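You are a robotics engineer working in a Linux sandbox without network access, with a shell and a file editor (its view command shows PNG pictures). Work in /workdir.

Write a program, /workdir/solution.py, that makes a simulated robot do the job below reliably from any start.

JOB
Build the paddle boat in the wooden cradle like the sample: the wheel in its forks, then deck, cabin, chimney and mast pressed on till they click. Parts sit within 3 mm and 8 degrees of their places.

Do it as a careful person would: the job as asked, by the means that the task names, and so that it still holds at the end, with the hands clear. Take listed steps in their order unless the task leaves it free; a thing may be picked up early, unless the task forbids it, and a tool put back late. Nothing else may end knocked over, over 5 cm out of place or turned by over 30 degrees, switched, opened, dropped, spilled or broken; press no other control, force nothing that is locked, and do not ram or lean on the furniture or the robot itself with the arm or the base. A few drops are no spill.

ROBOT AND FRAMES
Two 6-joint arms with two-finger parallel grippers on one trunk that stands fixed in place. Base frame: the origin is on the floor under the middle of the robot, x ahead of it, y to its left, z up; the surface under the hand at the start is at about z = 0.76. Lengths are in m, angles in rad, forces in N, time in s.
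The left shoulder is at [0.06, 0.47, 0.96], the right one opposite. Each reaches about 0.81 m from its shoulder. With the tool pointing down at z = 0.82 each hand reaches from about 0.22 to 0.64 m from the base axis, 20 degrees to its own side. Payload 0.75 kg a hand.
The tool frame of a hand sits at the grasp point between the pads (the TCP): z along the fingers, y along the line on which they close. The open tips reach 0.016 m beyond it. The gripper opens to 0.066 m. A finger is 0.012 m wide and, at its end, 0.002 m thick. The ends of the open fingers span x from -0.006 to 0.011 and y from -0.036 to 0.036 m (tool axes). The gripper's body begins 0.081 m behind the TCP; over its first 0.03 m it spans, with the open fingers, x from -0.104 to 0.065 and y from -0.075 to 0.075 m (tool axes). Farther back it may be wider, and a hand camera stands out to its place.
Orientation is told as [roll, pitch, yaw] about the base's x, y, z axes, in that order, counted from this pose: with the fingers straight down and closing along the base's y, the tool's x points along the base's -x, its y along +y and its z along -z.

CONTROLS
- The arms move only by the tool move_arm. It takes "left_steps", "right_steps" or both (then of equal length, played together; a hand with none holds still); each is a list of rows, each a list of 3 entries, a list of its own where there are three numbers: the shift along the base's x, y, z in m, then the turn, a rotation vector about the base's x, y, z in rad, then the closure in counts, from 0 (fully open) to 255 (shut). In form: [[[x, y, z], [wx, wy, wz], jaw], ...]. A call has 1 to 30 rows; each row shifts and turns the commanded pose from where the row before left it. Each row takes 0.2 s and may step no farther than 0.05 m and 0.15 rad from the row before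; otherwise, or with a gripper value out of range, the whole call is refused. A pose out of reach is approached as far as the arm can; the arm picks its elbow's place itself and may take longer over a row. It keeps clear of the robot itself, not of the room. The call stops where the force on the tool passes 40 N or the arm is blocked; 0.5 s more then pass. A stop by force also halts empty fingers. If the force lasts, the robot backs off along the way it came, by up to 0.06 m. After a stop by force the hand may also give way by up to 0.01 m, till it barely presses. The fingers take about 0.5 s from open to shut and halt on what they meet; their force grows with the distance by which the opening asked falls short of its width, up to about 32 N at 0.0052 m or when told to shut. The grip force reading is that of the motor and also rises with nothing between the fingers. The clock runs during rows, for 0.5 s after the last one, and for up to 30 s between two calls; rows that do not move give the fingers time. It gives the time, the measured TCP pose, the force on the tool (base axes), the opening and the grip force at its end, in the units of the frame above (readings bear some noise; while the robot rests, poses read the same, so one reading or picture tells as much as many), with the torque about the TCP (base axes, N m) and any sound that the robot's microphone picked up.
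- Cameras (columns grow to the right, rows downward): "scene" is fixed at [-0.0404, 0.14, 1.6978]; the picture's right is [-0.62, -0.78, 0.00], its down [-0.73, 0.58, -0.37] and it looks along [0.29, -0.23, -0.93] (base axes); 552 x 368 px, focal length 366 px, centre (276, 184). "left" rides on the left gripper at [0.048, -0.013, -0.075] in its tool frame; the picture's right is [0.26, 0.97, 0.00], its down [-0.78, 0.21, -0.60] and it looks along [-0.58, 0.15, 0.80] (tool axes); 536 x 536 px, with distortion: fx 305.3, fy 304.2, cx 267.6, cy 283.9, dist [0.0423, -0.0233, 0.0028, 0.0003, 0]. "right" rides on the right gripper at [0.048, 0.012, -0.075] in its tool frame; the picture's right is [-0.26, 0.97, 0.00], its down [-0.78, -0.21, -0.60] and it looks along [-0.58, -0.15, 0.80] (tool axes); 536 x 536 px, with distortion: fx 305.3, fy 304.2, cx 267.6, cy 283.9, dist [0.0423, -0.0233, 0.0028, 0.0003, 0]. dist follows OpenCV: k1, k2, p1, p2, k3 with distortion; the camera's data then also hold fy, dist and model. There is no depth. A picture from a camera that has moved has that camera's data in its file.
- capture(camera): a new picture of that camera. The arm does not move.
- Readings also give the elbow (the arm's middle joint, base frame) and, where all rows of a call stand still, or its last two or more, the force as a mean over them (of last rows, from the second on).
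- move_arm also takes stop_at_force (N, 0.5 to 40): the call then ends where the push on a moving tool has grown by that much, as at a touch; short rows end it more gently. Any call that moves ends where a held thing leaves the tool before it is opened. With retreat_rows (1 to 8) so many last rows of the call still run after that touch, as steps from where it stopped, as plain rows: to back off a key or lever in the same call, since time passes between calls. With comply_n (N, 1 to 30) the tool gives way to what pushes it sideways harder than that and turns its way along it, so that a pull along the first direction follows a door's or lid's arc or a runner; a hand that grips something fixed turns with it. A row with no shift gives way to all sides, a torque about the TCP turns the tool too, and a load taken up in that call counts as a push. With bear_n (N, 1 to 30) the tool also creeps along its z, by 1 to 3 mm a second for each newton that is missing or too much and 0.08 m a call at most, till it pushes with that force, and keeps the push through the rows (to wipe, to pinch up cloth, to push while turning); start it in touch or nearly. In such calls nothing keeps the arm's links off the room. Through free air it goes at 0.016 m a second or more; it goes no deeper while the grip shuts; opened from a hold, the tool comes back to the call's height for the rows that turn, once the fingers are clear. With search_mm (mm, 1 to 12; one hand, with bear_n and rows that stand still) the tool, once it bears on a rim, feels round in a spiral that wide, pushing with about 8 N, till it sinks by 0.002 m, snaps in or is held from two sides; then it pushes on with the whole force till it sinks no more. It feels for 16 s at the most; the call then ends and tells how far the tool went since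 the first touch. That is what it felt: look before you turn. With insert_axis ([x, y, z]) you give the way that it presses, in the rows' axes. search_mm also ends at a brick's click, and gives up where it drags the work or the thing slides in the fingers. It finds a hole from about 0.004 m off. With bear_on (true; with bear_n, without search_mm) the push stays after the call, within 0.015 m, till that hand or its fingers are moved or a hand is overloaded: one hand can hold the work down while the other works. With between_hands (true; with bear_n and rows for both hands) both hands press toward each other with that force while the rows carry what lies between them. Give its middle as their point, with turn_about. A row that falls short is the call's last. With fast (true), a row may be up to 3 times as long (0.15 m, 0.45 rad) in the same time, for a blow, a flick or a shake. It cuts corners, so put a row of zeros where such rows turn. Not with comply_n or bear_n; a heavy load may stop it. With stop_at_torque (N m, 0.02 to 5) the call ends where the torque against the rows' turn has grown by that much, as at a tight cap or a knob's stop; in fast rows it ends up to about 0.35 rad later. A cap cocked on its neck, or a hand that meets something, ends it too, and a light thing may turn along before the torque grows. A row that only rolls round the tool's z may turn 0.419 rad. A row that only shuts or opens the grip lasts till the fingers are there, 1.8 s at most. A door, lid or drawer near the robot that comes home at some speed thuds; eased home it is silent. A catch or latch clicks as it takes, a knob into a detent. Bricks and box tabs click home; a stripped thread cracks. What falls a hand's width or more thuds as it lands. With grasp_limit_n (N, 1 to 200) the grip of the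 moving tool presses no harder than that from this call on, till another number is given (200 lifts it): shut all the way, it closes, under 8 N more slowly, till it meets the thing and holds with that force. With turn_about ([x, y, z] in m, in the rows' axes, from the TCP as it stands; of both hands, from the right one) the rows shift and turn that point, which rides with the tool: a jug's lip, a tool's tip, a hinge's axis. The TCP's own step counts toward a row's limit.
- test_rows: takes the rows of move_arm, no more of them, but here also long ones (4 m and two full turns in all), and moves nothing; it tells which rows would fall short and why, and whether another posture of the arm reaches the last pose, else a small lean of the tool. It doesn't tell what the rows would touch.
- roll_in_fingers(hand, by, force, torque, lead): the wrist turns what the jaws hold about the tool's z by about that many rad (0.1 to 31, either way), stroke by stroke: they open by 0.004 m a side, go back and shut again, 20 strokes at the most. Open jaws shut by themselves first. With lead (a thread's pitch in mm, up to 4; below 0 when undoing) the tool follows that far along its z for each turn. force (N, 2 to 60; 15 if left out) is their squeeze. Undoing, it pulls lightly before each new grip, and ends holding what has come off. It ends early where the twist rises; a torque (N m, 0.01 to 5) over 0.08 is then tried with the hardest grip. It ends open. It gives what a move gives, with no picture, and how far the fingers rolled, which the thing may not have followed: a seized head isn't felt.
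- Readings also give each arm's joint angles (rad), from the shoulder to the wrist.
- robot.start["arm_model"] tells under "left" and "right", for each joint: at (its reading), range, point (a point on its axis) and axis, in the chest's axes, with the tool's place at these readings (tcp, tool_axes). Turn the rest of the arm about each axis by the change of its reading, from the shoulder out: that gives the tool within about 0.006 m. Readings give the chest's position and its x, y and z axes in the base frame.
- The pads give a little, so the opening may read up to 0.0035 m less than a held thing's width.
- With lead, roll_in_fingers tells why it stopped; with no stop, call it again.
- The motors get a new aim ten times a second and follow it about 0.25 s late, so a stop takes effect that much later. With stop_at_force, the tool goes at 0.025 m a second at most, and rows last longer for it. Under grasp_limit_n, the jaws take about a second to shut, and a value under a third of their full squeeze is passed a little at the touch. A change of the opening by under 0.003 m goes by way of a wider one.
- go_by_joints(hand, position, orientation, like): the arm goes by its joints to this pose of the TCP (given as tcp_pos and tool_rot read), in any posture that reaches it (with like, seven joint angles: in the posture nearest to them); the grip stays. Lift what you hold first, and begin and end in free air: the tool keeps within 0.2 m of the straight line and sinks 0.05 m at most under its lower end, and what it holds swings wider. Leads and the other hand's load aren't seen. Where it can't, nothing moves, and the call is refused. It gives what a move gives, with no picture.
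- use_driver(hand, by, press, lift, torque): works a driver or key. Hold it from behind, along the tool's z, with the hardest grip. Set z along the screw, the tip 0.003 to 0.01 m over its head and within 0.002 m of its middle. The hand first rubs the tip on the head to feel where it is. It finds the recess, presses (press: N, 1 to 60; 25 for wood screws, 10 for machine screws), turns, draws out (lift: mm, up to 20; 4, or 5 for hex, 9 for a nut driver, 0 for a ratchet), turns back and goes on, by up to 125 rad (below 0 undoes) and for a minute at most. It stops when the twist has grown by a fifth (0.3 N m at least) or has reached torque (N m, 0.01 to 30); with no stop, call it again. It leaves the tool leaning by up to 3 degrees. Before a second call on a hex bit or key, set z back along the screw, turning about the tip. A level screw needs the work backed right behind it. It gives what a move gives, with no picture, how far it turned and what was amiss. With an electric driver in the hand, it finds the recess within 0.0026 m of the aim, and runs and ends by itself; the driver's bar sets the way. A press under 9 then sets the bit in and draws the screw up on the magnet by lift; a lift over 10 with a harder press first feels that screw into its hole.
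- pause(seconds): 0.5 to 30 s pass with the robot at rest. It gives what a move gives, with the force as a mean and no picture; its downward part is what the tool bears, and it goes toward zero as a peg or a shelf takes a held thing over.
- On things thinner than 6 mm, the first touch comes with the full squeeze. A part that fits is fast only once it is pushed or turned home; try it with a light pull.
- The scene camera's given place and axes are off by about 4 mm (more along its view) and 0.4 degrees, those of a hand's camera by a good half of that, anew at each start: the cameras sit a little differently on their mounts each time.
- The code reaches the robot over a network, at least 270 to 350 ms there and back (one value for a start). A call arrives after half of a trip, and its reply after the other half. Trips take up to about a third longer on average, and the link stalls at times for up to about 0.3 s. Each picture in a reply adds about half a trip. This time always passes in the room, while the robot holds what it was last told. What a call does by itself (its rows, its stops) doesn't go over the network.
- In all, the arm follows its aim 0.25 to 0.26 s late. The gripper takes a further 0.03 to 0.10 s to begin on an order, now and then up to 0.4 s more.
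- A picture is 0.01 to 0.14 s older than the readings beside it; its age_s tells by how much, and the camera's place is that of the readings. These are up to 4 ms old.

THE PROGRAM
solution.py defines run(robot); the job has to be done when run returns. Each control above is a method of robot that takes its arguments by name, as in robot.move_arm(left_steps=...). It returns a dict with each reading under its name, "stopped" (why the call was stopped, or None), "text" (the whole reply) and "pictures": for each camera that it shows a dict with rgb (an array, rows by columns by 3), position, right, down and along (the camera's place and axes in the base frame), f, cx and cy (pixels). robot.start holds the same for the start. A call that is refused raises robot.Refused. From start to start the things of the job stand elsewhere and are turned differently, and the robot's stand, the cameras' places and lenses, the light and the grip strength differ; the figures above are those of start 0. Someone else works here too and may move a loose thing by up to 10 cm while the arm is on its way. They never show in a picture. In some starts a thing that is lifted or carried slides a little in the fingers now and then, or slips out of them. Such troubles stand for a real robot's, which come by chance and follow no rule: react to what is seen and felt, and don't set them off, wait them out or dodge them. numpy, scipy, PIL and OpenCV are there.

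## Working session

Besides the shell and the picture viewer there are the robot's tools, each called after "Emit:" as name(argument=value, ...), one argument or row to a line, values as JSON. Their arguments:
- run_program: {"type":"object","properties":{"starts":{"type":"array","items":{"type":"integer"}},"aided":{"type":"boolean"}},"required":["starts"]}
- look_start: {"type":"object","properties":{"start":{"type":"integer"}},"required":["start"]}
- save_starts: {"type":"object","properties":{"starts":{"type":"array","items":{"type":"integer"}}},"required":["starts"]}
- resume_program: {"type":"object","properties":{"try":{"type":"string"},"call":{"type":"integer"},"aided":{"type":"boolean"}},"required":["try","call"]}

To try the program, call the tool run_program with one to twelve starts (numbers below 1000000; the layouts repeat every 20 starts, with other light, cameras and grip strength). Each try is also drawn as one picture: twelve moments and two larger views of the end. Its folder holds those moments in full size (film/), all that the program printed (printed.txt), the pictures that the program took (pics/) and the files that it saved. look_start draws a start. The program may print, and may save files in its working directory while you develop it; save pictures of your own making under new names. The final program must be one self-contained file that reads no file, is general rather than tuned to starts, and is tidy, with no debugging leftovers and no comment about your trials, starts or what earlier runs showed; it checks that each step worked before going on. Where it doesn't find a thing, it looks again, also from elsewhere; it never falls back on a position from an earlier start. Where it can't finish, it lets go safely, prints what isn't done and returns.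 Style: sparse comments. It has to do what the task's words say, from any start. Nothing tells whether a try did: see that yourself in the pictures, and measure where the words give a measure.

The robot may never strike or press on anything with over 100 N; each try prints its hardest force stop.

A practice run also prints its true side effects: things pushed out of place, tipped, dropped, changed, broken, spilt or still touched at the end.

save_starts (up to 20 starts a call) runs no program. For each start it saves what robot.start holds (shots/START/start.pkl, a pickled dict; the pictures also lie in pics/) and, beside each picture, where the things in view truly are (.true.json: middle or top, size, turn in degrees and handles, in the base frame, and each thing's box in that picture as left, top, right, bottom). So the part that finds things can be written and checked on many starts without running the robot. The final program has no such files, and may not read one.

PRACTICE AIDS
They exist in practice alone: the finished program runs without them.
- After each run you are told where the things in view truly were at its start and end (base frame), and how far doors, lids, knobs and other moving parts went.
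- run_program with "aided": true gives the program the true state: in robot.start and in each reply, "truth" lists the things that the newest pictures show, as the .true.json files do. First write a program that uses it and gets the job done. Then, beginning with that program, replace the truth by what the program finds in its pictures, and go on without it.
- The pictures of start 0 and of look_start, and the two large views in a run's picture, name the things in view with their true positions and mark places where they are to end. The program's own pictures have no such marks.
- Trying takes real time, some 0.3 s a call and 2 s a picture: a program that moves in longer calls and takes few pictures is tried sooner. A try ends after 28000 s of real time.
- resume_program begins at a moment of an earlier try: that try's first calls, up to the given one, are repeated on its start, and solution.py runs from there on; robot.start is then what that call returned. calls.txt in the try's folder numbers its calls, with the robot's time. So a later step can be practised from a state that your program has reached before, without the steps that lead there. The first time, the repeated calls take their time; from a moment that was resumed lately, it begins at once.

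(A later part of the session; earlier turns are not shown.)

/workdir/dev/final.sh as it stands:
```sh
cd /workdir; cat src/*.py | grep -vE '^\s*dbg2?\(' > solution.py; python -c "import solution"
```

Emit:
run_program(
  starts=[8200,8205,8210,8215,8212,8217,8206,8203],
  aided=false,
)

```text
start 8200: the program ran to its end; ended at 751 s after 305 calls; force stops 0; side effects: none; picture: runs/072_start8200/film.png
truly, at the start (base frame, m): red hull middle [0.299, 0.206, 0.774], turned 160.0 degrees; green paddle wheel middle [0.333, 0.11, 0.779], turned -103.0 degrees; yellow deck middle [0.279, -0.256, 0.766], turned -104.0 degrees; blue cabin middle [0.375, -0.176, 0.778], turned -107.0 degrees; orange chimney middle [0.363, -0.305, 0.782], turned 139.0 degrees; purple mast middle [0.349, -0.118, 0.774], turned 103.0 degrees; glued sample boat middle [0.452, 0.026, 0.817], turned -90.0 degrees; marker pen middle [0.505, 0.05, 0.769], turned -78.0 degrees; kitchen scale tare button middle [0.469, -0.305, 0.779], slid to -0.0 (shut 0.0, open 0.002); olive towel middle [0.645, 0.149, 0.781]; kitchen scale middle [0.555, -0.25, 0.769], turned -90.0 degrees; sealer timer middle [0.677, -0.167, 0.79], turned to -51.4 degrees (shut -120.0, open 120.0)
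truly, at the end (base frame, m): red hull middle [0.326, -0.036, 0.784], turned -90.0 degrees; green paddle wheel middle [0.325, 0.028, 0.791], turned -90.0 degrees; yellow deck middle [0.326, -0.036, 0.798], turned -90.0 degrees; blue cabin middle [0.326, -0.047, 0.816], turned -89.0 degrees; orange chimney middle [0.326, -0.011, 0.82], turned -92.0 degrees; purple mast middle [0.326, -0.074, 0.831], turned 90.0 degrees; kitchen scale tare button middle [0.469, -0.305, 0.779], slid to -0.0 (shut 0.0, open 0.002); kitchen scale middle [0.555, -0.25, 0.769], turned -90.0 degrees
truly, parts that move: kitchen scale tare button slides from 0 (shut) to 2 (open) mm: -0 at the start, -0 to -0 on the way, -0 at the end; sealer timer turns from -120 (shut) to 120 (open) degrees: -51.4 at the start, -51.4 to -51.4 on the way, -51.4 at the end; sealer arm turns from -20 (shut) to 0 (open) degrees: -20 at the start, -20 to -20 on the way, -20 at the end
spoil mode 0
The boat is built.
calls 305 pictures 97 real 1296 cpu 149

start 8205: the program ran to its end; ended at 756 s after 302 calls; force stops 0; side effects: none; picture: runs/072_start8205/film.png
truly, at the start (base frame, m): red hull middle [0.43, 0.239, 0.774], turned -51.0 degrees; green paddle wheel middle [0.38, 0.11, 0.779], turned -90.0 degrees; yellow deck middle [0.252, -0.272, 0.766], turned -95.0 degrees; blue cabin middle [0.377, -0.337, 0.778], turned 45.0 degrees; orange chimney middle [0.254, 0.033, 0.782], turned 158.0 degrees; purple mast middle [0.359, -0.1, 0.772], turned 36.0 degrees; kitchen scale tare button middle [0.469, -0.305, 0.779], slid to -0.0 (shut 0.0, open 0.002); glued sample boat middle [0.452, 0.026, 0.817], turned -90.0 degrees; kitchen scale middle [0.555, -0.25,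 0.769], turned -90.0 degrees; marker pen middle [0.505, 0.05, 0.769], turned -78.0 degrees; sealer timer middle [0.677, -0.167, 0.79], turned to -51.4 degrees (shut -120.0, open 120.0); olive towel middle [0.645, 0.149, 0.781]; sealer arm middle [0.829, -0.18, 0.898], turned to -20.0 degrees (shut -20.0, open 0.0)
truly, at the end (base frame, m): red hull middle [0.326, -0.036, 0.784], turned -90.0 degrees; green paddle wheel middle [0.325, 0.027, 0.791], turned -90.0 degrees; yellow deck middle [0.326, -0.036, 0.798], turned -90.0 degrees; blue cabin middle [0.326, -0.047, 0.816], turned 90.0 degrees; orange chimney middle [0.326, -0.011, 0.82], turned 150.0 degrees; purple mast middle [0.326, -0.075, 0.831], turned 89.0 degrees; kitchen scale tare button middle [0.469, -0.305, 0.779], slid to -0.0 (shut 0.0, open 0.002); kitchen scale middle [0.555, -0.25, 0.769], turned -90.0 degrees
truly, parts that move: kitchen scale tare button slides from 0 (shut) to 2 (open) mm: -0 at the start, -0 to -0 on the way, -0 at the end; sealer timer turns from -120 (shut) to 120 (open) degrees: -51.4 at the start, -51.4 to -51.4 on the way, -51.4 at the end; sealer arm turns from -20 (shut) to 0 (open) degrees: -20 at the start, -20 to -20 on the way, -20 at the end; second stock drawer slides from 0 (shut) to 475 (open) mm: 0 at the start, 0 to 0 on the way, 0 at the end
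spoil mode 1
The boat is built.
calls 302 pictures 96 real 1362 cpu 151

start 8210: the program ran to its end; ended at 1376 s after 585 calls; force stops 0; side effects: none; picture: runs/072_start8210/film.png
truly, at the start (base frame, m): red hull middle [0.347, 0.352, 0.774], turned -133.0 degrees; green paddle wheel middle [0.375, 0.205, 0.779], turned -100.0 degrees; yellow deck middle [0.355, -0.089, 0.766], turned 0.0 degrees; blue cabin middle [0.277, -0.023, 0.778], turned 84.0 degrees; orange chimney middle [0.312, 0.053, 0.782], turned 77.0 degrees; purple mast middle [0.44, 0.128, 0.765], turned -45.0 degrees; glued sample boat middle [0.502, 0.126, 0.817], turned -90.0 degrees; kitchen scale tare button middle [0.519, -0.205, 0.779], slid to -0.0 (shut 0.0, open 0.002); kitchen scale middle [0.605, -0.15, 0.769], turned -90.0 degrees; marker pen middle [0.555, 0.15, 0.769], turned -78.0 degrees; sealer timer middle [0.727, -0.066, 0.79], turned to -51.4 degrees (shut -120.0, open 120.0)
truly, at the end (base frame, m): red hull middle [0.375, 0.064, 0.784], turned -89.0 degrees; green paddle wheel middle [0.375, 0.128, 0.791], turned -89.0 degrees; yellow deck middle [0.375, 0.064, 0.798], turned -89.0 degrees; blue cabin middle [0.375, 0.054, 0.816], turned 90.0 degrees; orange chimney middle [0.375, 0.09, 0.82], turned -67.0 degrees; purple mast middle [0.376, 0.026, 0.831], turned 88.0 degrees; kitchen scale tare button middle [0.519, -0.205, 0.779], slid to -0.0 (shut 0.0, open 0.002); glued sample boat middle [0.502, 0.126, 0.817], turned -90.0 degrees; marker pen middle [0.555, 0.15, 0.769], turned -78.0 degrees
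truly, parts that move: kitchen scale tare button slides from 0 (shut) to 2 (open) mm: -0 at the start, -0 to -0 on the way, -0 at the end; sealer timer turns from -120 (shut) to 120 (open) degrees: -51.4 at the start, -51.4 to -51.4 on the way, -51.4 at the end; tool cupboard door turns from 0 (shut) to 108 (open) degrees: 0 at the start, 0 to 0 on the way, 0 at the end; sealer arm turns from -20 (shut) to 0 (open) degrees: -20 at the start, -20 to -20 on the way, -20 at the end; top stock drawer slides from 0 (shut) to 475 (open) mm: 0 at the start, 0 to 0 on the way, 0 at the end; second stock drawer slides from 0 (shut) to 475 (open) mm: 0 at the start, 0 to 0 on the way, 0 at the end
spoil mode 2
the deck is not where it was
the chimney is not in the fingers as it was
the cabin has left its place
The boat is built.
calls 585 pictures 164 real 2055 cpu 261

start 8215: the program ran to its end; ended at 920 s after 359 calls; force stops 0; side effects: none; picture: runs/072_start8215/film.png
truly, at the start (base frame, m): red hull middle [0.296, 0.309, 0.774], turned -42.0 degrees; green paddle wheel middle [0.361, 0.159, 0.779], turned -89.0 degrees; yellow deck middle [0.265, -0.215, 0.766], turned -84.0 degrees; blue cabin middle [0.346, -0.129, 0.778], turned 84.0 degrees; orange chimney middle [0.39, 0.045, 0.782], turned 16.0 degrees; purple mast middle [0.275, -0.031, 0.768], turned -27.0 degrees; glued sample boat middle [0.452, 0.076, 0.817], turned -90.0 degrees; marker pen middle [0.505, 0.1, 0.769], turned -78.0 degrees; kitchen scale middle [0.555, -0.2, 0.769], turned -90.0 degrees; olive towel middle [0.645, 0.2, 0.781]; sealer timer middle [0.677, -0.116, 0.79], turned to -51.4 degrees (shut -120.0, open 120.0)
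truly, at the end (base frame, m): red hull middle [0.325, 0.015, 0.784], turned -90.0 degrees; green paddle wheel middle [0.325, 0.079, 0.791], turned -89.0 degrees; yellow deck middle [0.325, 0.015, 0.798], turned -89.0 degrees; blue cabin middle [0.325, 0.005, 0.816], turned 90.0 degrees; orange chimney middle [0.325, 0.041, 0.82], turned -48.0 degrees; purple mast middle [0.326, -0.023, 0.831], turned 89.0 degrees; kitchen scale tare button middle [0.469, -0.255, 0.779], slid to -0.0 (shut 0.0, open 0.002); kitchen scale middle [0.555, -0.2, 0.769], turned -90.0 degrees; glued sample boat middle [0.452, 0.076, 0.817], turned -90.0 degrees; marker pen middle [0.505, 0.1, 0.769], turned -78.0 degrees
truly, parts that move: sealer timer turns from -120 (shut) to 120 (open) degrees: -51.4 at the start, -51.4 to -51.4 on the way, -51.4 at the end; kitchen scale tare button slides from 0 (shut) to 2 (open) mm: -0 at the start, -0 to -0 on the way, -0 at the end; sealer arm turns from -20 (shut) to 0 (open) degrees: -20 at the start, -20 to -20 on the way, -20 at the end
spoil mode 3
the cradle cannot be measured
the cradle cannot be measured
The boat is built.
calls 359 pictures 120 real 1499 cpu 211

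start 8212: the program ran to its end; ended at 574 s after 244 calls; force stops 0; side effects: none; picture: runs/072_start8212/film.png
truly, at the start (base frame, m): red hull middle [0.366, 0.369, 0.774], turned 59.0 degrees; green paddle wheel middle [0.418, 0.155, 0.779], turned -100.0 degrees; yellow deck middle [0.323, -0.216, 0.766], turned -95.0 degrees; blue cabin middle [0.419, -0.281, 0.778], turned -9.0 degrees; orange chimney middle [0.401, -0.119, 0.782], turned 38.0 degrees; purple mast middle [0.283, -0.044, 0.764], turned -166.0 degrees; glued sample boat middle [0.502, 0.076, 0.817], turned -90.0 degrees; marker pen middle [0.555, 0.1, 0.769], turned -78.0 degrees; kitchen scale tare button middle [0.519, -0.255, 0.779], slid to -0.0 (shut 0.0, open 0.002)
truly, at the end (base frame, m): red hull middle [0.375, 0.014, 0.784], turned -90.0 degrees; green paddle wheel middle [0.376, 0.077, 0.791], turned -90.0 degrees; yellow deck middle [0.375, 0.014, 0.798], turned -90.0 degrees; blue cabin middle [0.375, 0.003, 0.816], turned 90.0 degrees; orange chimney middle [0.375, 0.039, 0.82], turned 46.0 degrees; purple mast middle [0.375, -0.025, 0.831], turned 88.0 degrees; kitchen scale tare button middle [0.519, -0.255, 0.779], slid to -0.0 (shut 0.0, open 0.002); kitchen scale middle [0.605, -0.2, 0.769], turned -90.0 degrees; glued sample boat middle [0.502, 0.076, 0.817], turned -90.0 degrees
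truly, parts that move: kitchen scale tare button slides from 0 (shut) to 2 (open) mm: -0 at the start, -0 to -0 on the way, -0 at the end; sealer timer turns from -120 (shut) to 120 (open) degrees: -51.4 at the start, -51.4 to -51.4 on the way, -51.4 at the end; sealer arm turns from -20 (shut) to 0 (open) degrees: -20 at the start, -20 to -20 on the way, -20 at the end
spoil mode 0
The boat is built.
calls 244 pictures 85 real 979 cpu 104

start 8217: the program ran to its end; ended at 954 s after 388 calls; force stops 0; side effects: none; picture: runs/072_start8217/film.png
truly, at the start (base frame, m): red hull middle [0.445, 0.337, 0.774], turned -69.0 degrees; green paddle wheel middle [0.454, 0.194, 0.779], turned -92.0 degrees; yellow deck middle [0.375, -0.151, 0.766], turned 97.0 degrees; blue cabin middle [0.498, -0.127, 0.778], turned -54.0 degrees; orange chimney middle [0.431, 0.107, 0.792], turned 50.0 degrees; purple mast middle [0.381, -0.034, 0.772], turned 80.0 degrees; glued sample boat middle [0.552, 0.126, 0.817], turned -90.0 degrees; kitchen scale tare button middle [0.569, -0.205, 0.779], slid to -0.0 (shut 0.0, open 0.002); marker pen middle [0.605, 0.15, 0.769], turned -78.0 degrees; kitchen scale middle [0.655, -0.15, 0.769], turned -90.0 degrees; olive towel middle [0.745, 0.249, 0.781]
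truly, at the end (base frame, m): red hull middle [0.424, 0.065, 0.784], turned -90.0 degrees; green paddle wheel middle [0.423, 0.128, 0.791], turned -90.0 degrees; yellow deck middle [0.424, 0.065, 0.798], turned -90.0 degrees; blue cabin middle [0.424, 0.055, 0.816], turned -90.0 degrees; orange chimney middle [0.424, 0.091, 0.82], turned 72.0 degrees; purple mast middle [0.424, 0.027, 0.831], turned 90.0 degrees; kitchen scale tare button middle [0.569, -0.205, 0.779], slid to -0.0 (shut 0.0, open 0.002); glued sample boat middle [0.552, 0.126, 0.817], turned -90.0 degrees
truly, parts that move: kitchen scale tare button slides from 0 (shut) to 2 (open) mm: -0 at the start, -0 to -0 on the way, -0 at the end; sealer timer turns from -120 (shut) to 120 (open) degrees: -51.4 at the start, -51.4 to -51.4 on the way, -51.4 at the end; sealer arm turns from -20 (shut) to 0 (open) degrees: -20 at the start, -20 to -20 on the way, -20 at the end
spoil mode 1
The boat is built.
calls 388 pictures 109 real 1563 cpu 182

start 8206: the program ran to its end; ended at 815 s after 318 calls; force stops 0; side effects: none; picture: runs/072_start8206/film.png
truly, at the start (base frame, m): red hull middle [0.355, 0.258, 0.774], turned 20.0 degrees; green paddle wheel middle [0.409, 0.104, 0.779], turned -128.0 degrees; yellow deck middle [0.307, -0.251, 0.766], turned -101.0 degrees; blue cabin middle [0.526, -0.115, 0.778], turned -55.0 degrees; orange chimney middle [0.462, -0.193, 0.782], turned 91.0 degrees; purple mast middle [0.405, -0.159, 0.768], turned -19.0 degrees; glued sample boat middle [0.502, 0.026, 0.817], turned -90.0 degrees; marker pen middle [0.555, 0.05, 0.769], turned -78.0 degrees; kitchen scale tare button middle [0.519, -0.305, 0.779], slid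 to -0.0 (shut 0.0, open 0.002); kitchen scale middle [0.605, -0.25, 0.769], turned -90.0 degrees; olive towel middle [0.695, 0.149, 0.781]
truly, at the end (base frame, m): red hull middle [0.375, -0.035, 0.784], turned -91.0 degrees; green paddle wheel middle [0.376, 0.028, 0.791], turned -91.0 degrees; yellow deck middle [0.375, -0.035, 0.798], turned -91.0 degrees; blue cabin middle [0.375, -0.046, 0.816], turned -92.0 degrees; orange chimney middle [0.375, -0.01, 0.82], turned 142.0 degrees; purple mast middle [0.374, -0.074, 0.831], turned 88.0 degrees; kitchen scale tare button middle [0.519, -0.305, 0.779], slid to -0.0 (shut 0.0, open 0.002); kitchen scale middle [0.605, -0.25, 0.769], turned -90.0 degrees
truly, parts that move: kitchen scale tare button slides from 0 (shut) to 2 (open) mm: -0 at the start, -0 to -0 on the way, -0 at the end; sealer timer turns from -120 (shut) to 120 (open) degrees: -51.4 at the start, -51.4 to -51.4 on the way, -51.4 at the end; sealer arm turns from -20 (shut) to 0 (open) degrees: -20 at the start, -20 to -20 on the way, -20 at the end
spoil mode 2
The boat is built.
calls 318 pictures 106 real 1437 cpu 175

start 8203: the program ran to its end; ended at 1035 s after 420 calls; force stops 0; side effects: none; picture: runs/072_start8203/film.png
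truly, at the start (base frame, m): red hull middle [0.369, 0.31, 0.774], turned 168.0 degrees; green paddle wheel middle [0.32, 0.146, 0.779], turned -71.0 degrees; yellow deck middle [0.285, -0.199, 0.766], turned -90.0 degrees; blue cabin middle [0.399, -0.274, 0.778], turned 35.0 degrees; orange chimney middle [0.369, 0.055, 0.792], turned -83.0 degrees; purple mast middle [0.428, -0.016, 0.77], turned 0.0 degrees; glued sample boat middle [0.502, 0.076, 0.817], turned -90.0 degrees; marker pen middle [0.555, 0.1, 0.769], turned -78.0 degrees; kitchen scale middle [0.605, -0.2, 0.769], turned -90.0 degrees; olive towel middle [0.695, 0.2, 0.781]; sealer timer middle [0.727, -0.116, 0.79], turned to -51.4 degrees (shut -120.0, open 120.0)
truly, at the end (base frame, m): red hull middle [0.374, 0.015, 0.784], turned -90.0 degrees; green paddle wheel middle [0.373, 0.078, 0.791], turned -90.0 degrees; yellow deck middle [0.374, 0.015, 0.798], turned -90.0 degrees; blue cabin middle [0.374, 0.004, 0.816], turned 91.0 degrees; orange chimney middle [0.374, 0.04, 0.82], turned -39.0 degrees; purple mast middle [0.375, -0.023, 0.831], turned 90.0 degrees; kitchen scale tare button middle [0.519, -0.255, 0.779], slid to -0.0 (shut 0.0, open 0.002); kitchen scale middle [0.605, -0.2, 0.769], turned -90.0 degrees; glued sample boat middle [0.502, 0.076, 0.817], turned -90.0 degrees
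truly, parts that move: sealer timer turns from -120 (shut) to 120 (open) degrees: -51.4 at the start, -51.4 to -51.4 on the way, -51.4 at the end; kitchen scale tare button slides from 0 (shut) to 2 (open) mm: -0 at the start, -0 to -0 on the way, -0 at the end; tool cupboard door turns from 0 (shut) to 108 (open) degrees: 0 at the start, 0 to 0 on the way, 0 at the end; top stock drawer slides from 0 (shut) to 475 (open) mm: 0 at the start, 0 to 0 on the way, 0 at the end; second stock drawer slides from 0 (shut) to 475 (open) mm: 0 at the start, 0 to 0 on the way, 0 at the end; sealer arm turns from -20 (shut) to 0 (open) degrees: -20 at the start, -20 to -20 on the way, -20 at the end
spoil mode 3
the cradle cannot be measured
the cradle cannot be measured
The boat is built.
calls 420 pictures 136 real 1689 cpu 237
```

```bash
cd /workdir && sh dev/final.sh; awk '/cabin (left|right)/{f=1} f' runs/072_start8210/dbg.txt | grep -v "thumb\| look " | cut -c1-130 | head -120
```

```text
[219/71] cabin left left True 0.4
[231/73]   at grip 2 [ 0.5  0.1  0.6  0.1 -0.1 -0.1]
[247/77]   down [0.6 0.5 4.2] [-3.3, 4.2, 4.0] 4
[248/77]   down [0.3 0.9 4.5] [7.7, -9.3, 1.5] 8
[249/77]   down [0.4 0.8 4. ] [5.5, -6.0, 5.3] 12
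[250/78]   seen [  0.3   1.1   3.9   0.7  -0.6 179.6]
[255/80]   watched [ 0.  -0.2 -1.3 -0.2  0.  -1.1] 0.84
[264/82]   watched [ 0.1  0.  -0.1 -0.1  0.   0.1] 0.78
[265/82]   down [ 1.1 -0.   3.8] [-2.2, 2.0, 4.7] 4
[266/82]   down [0.3 0.4 3.9] [-0.8, 0.1, -1.6] 8
[267/82]   down [0.1 0.6 4. ] [-2.5, -0.7, 0.1] 12
[269/84]   watched [-0.1 -0.1  0.1  0.5 -0.   0.2] 0.81
[269/84]   seen [  1.1   0.5   2.5  -0.1  -0.8 179.9]
[275/86]   cabin sits [ 0.4  1.6  1.1 -0.3  0.4 -0.6] 0.89 snaps 1 pops 0
[279/87]   heard snap
[279/87]   fingertips on cabin [0.2 0.1 0.2] 4.6
[284/89] chimney left left True 0.0
[291/91]   at grip 0 [ 0.5 -0.5  0.2  0.1 -0.  -0.2]
[299/94]   watched [ -1.6   0.4   0.2  -0.8  -2.8 -12.1] 0.69
[301/94]   heard pop
[304/94]   heard pop
[306/96]   slid [ -2.4  -0.2   0.3  -0.3 -11.   -0. ] 0.6
[307/96]   heard snap
[308/96]   heard pop
[310/96]   heard snap
[312/96]   heard pop
[318/98]   slid [-1.7  0.7  4.4  0.4 -0.4  0.4] 0.63
[329/100] !! the chimney is not in the fingers as it was
[343/102]   seat [-0.6  1.2  0.4 -0.2 -0.2 -0.8] 0.62 643
[343/102]   review deck 0.69 343
[343/102]   review cabin 0.09 286
[343/102] !! the cabin has left its place
[347/104]   seat [-0.8 -0.1  1.2 -1.9 -0.2 -0.8] 0.69 536
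[347/104]   review deck 0.83 347
[362/110]   fingertips on deck [-0.4  0.4 -0.1] 3.3
[364/110]   heard snap
[373/114] cabin left left True 2.7
[380/116]   at grip 0 [ 0.1 -0.7  0.5  0.3  0.1 -0.2]
[396/120]   down [ 0.3 -0.7  2.1] [-2.2, 3.1, 4.9] 4
[397/120]   down [ 0.1 -0.5  1.6] [0.4, -1.8, -0.9] 8
[398/120]   down [-0.1 -0.4  1.5] [4.6, -4.8, 3.1] 12
[399/120]   heard snap
[399/120]   down [0.2 0.2 0.9] [3.3, -4.5, 4.4] 17
[400/120]   heard pop
[404/122]   seat [-1.3 -0.4  0.3  0.  -0.1 -0.2] 0.59 463
[404/122]   cabin sits [-1.2 -1.1  1.1 -1.   2.5 -0.7] 0.71 snaps 6 pops 5
[408/123]   fingertips on cabin [-0.   0.7  0.3] 3.1
[419/124]   heard snap
[419/124]   fingertips on deck [ 1.1 -0.4  1.3] 5.5
[425/126] chimney left right True 10.7
[433/128]   at grip 0 [ 0.5  1.  -1.4  0.2  0.5 -0.1]
[441/131]   other hand sees [ 0.6  0.3  0.2  0.4 -0.1 -0.6] 0.95 104
[441/131]   depth 0.9 [ 0.4  0.9 -1. ]
[443/132]   other hand sees [ 0.4 -0.3 -0.1 -0.  -0.2 -0.2] 0.95 102
[443/132]   depth 0.91 [ 0.  0. -0.]
[444/132]   taker at [-0.6 -1.2 -0.4  0.   0.4 -0.1]
[454/135]   watched [-0.   0.2 -0.9  0.2  0.6 -0. ] 0.87
[457/137]   watched [ 0.1 -0.  -0.1  0.2  0.1 -0.1] 0.88
[458/137]   heard snap
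[458/137]   down [-0.   0.4  1.3] [-12.5, -18.1, 1.5] 4
[465/139]   seat [-1.   0.7  0.3 -0.3  0.1 -0.2] 0.85 749
[465/139]   chimney sits [ 0.1 -0.2  0.4  0.1  0.2 89.3] 0.84 snaps 8 pops 5
[470/141] mast left right True 6.8
[478/143]   at grip 1 [ 0.6 -0.5 -0.9 -0.  -0.1  0.2]
[485/146]   other hand sees [-0.9  1.   0.4  1.3 -2.1  1.1] 0.97 139
[485/146]   depth 0.83 [-0.1 -0.1  0.2]
[487/147]   other hand sees [ 0.1 -0.5 -0.4 -0.4  0.2 -0.3] 0.92 130
[487/147]   depth 0.83 [-0.  -0.   0.1]
[488/147]   taker at [-0.   0.3 -0.7  0.2  0.   0.3]
[497/150]   watched [-1.1 -0.   0.4  0.3  0.6 -0.2] 0.89
[508/152]   watched [ 0.3  0.1  0.3 -0.9  0.3 -1.3] 0.91
[519/154]   watched [ 0.2  0.  -0.3  0.   0.  -0.7] 0.9
[526/156]   watched [-0.2 -0.1  0.3  0.1  0.   0.5] 0.93
[527/156]   heard snap
[527/156]   down [-0.5  0.9  1.2] [-4.5, -5.6, 3.8] 4
[533/158]   seat [-1.   0.8  0.2 -0.2 -0.1 -0.1] 0.87 1032
[533/158]   mast sits [-0.1 -0.1  0.1  0.1 -0.  -1.6] 0.95 snaps 9 pops 5
[543/159]   fingertips on mast [0.4 0.  0.7] 4.7
[552/160]   fingertips on chimney [-0.   0.1  0.3] 1.1
[563/161]   fingertips on cabin [-1.4  0.5  2. ] 2.9
[574/162]   fingertips on deck [1.3 0.3 2.6] 6.7
[584/164]   seat [-0.2 -0.   0.1 -0.1  0.1  0.6] 0.83 932
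[584/164]   review deck 0.89 355
[584/164]   review cabin 0.95 296
[584/164]   review chimney 0.95 202
[584/164]   flag -2.42 0.97
[584/164]   review mast 0.97 266
```

```bash
cd /workdir; ls; cat dev/final.sh; cmp solution.py keep/final071.py && echo same; grep -c dbg solution.py; awk 'length>120' solution.py | wc -l; wc -l solution.py; ls runs | tail -30; df -h . | tail -1
```

```text
dev
keep
old
pics
runs
shots
solution.py
src
start0
cd /workdir; cat src/*.py | grep -vE '^\s*dbg2?\(' > solution.py; python -c "import solution"
same
0
0
2694 solution.py
061_start7010
061_start7011
061_start7012
061_start7013
061_start7014
061_start7015
061_start7016
061_start7017
061_start7018
061_start7019
071_start7008
071_start7016
071_start8042
071_start8048
071_start8067
071_start8076
071_start8128
071_start8138
071_start8141
071_start8146
071_start8171
071_start8174
072_start8200
072_start8203
072_start8205
072_start8206
072_start8210
072_start8212
072_start8215
072_start8217
/dev/vda        252G  4.6G   77G   6% /
```

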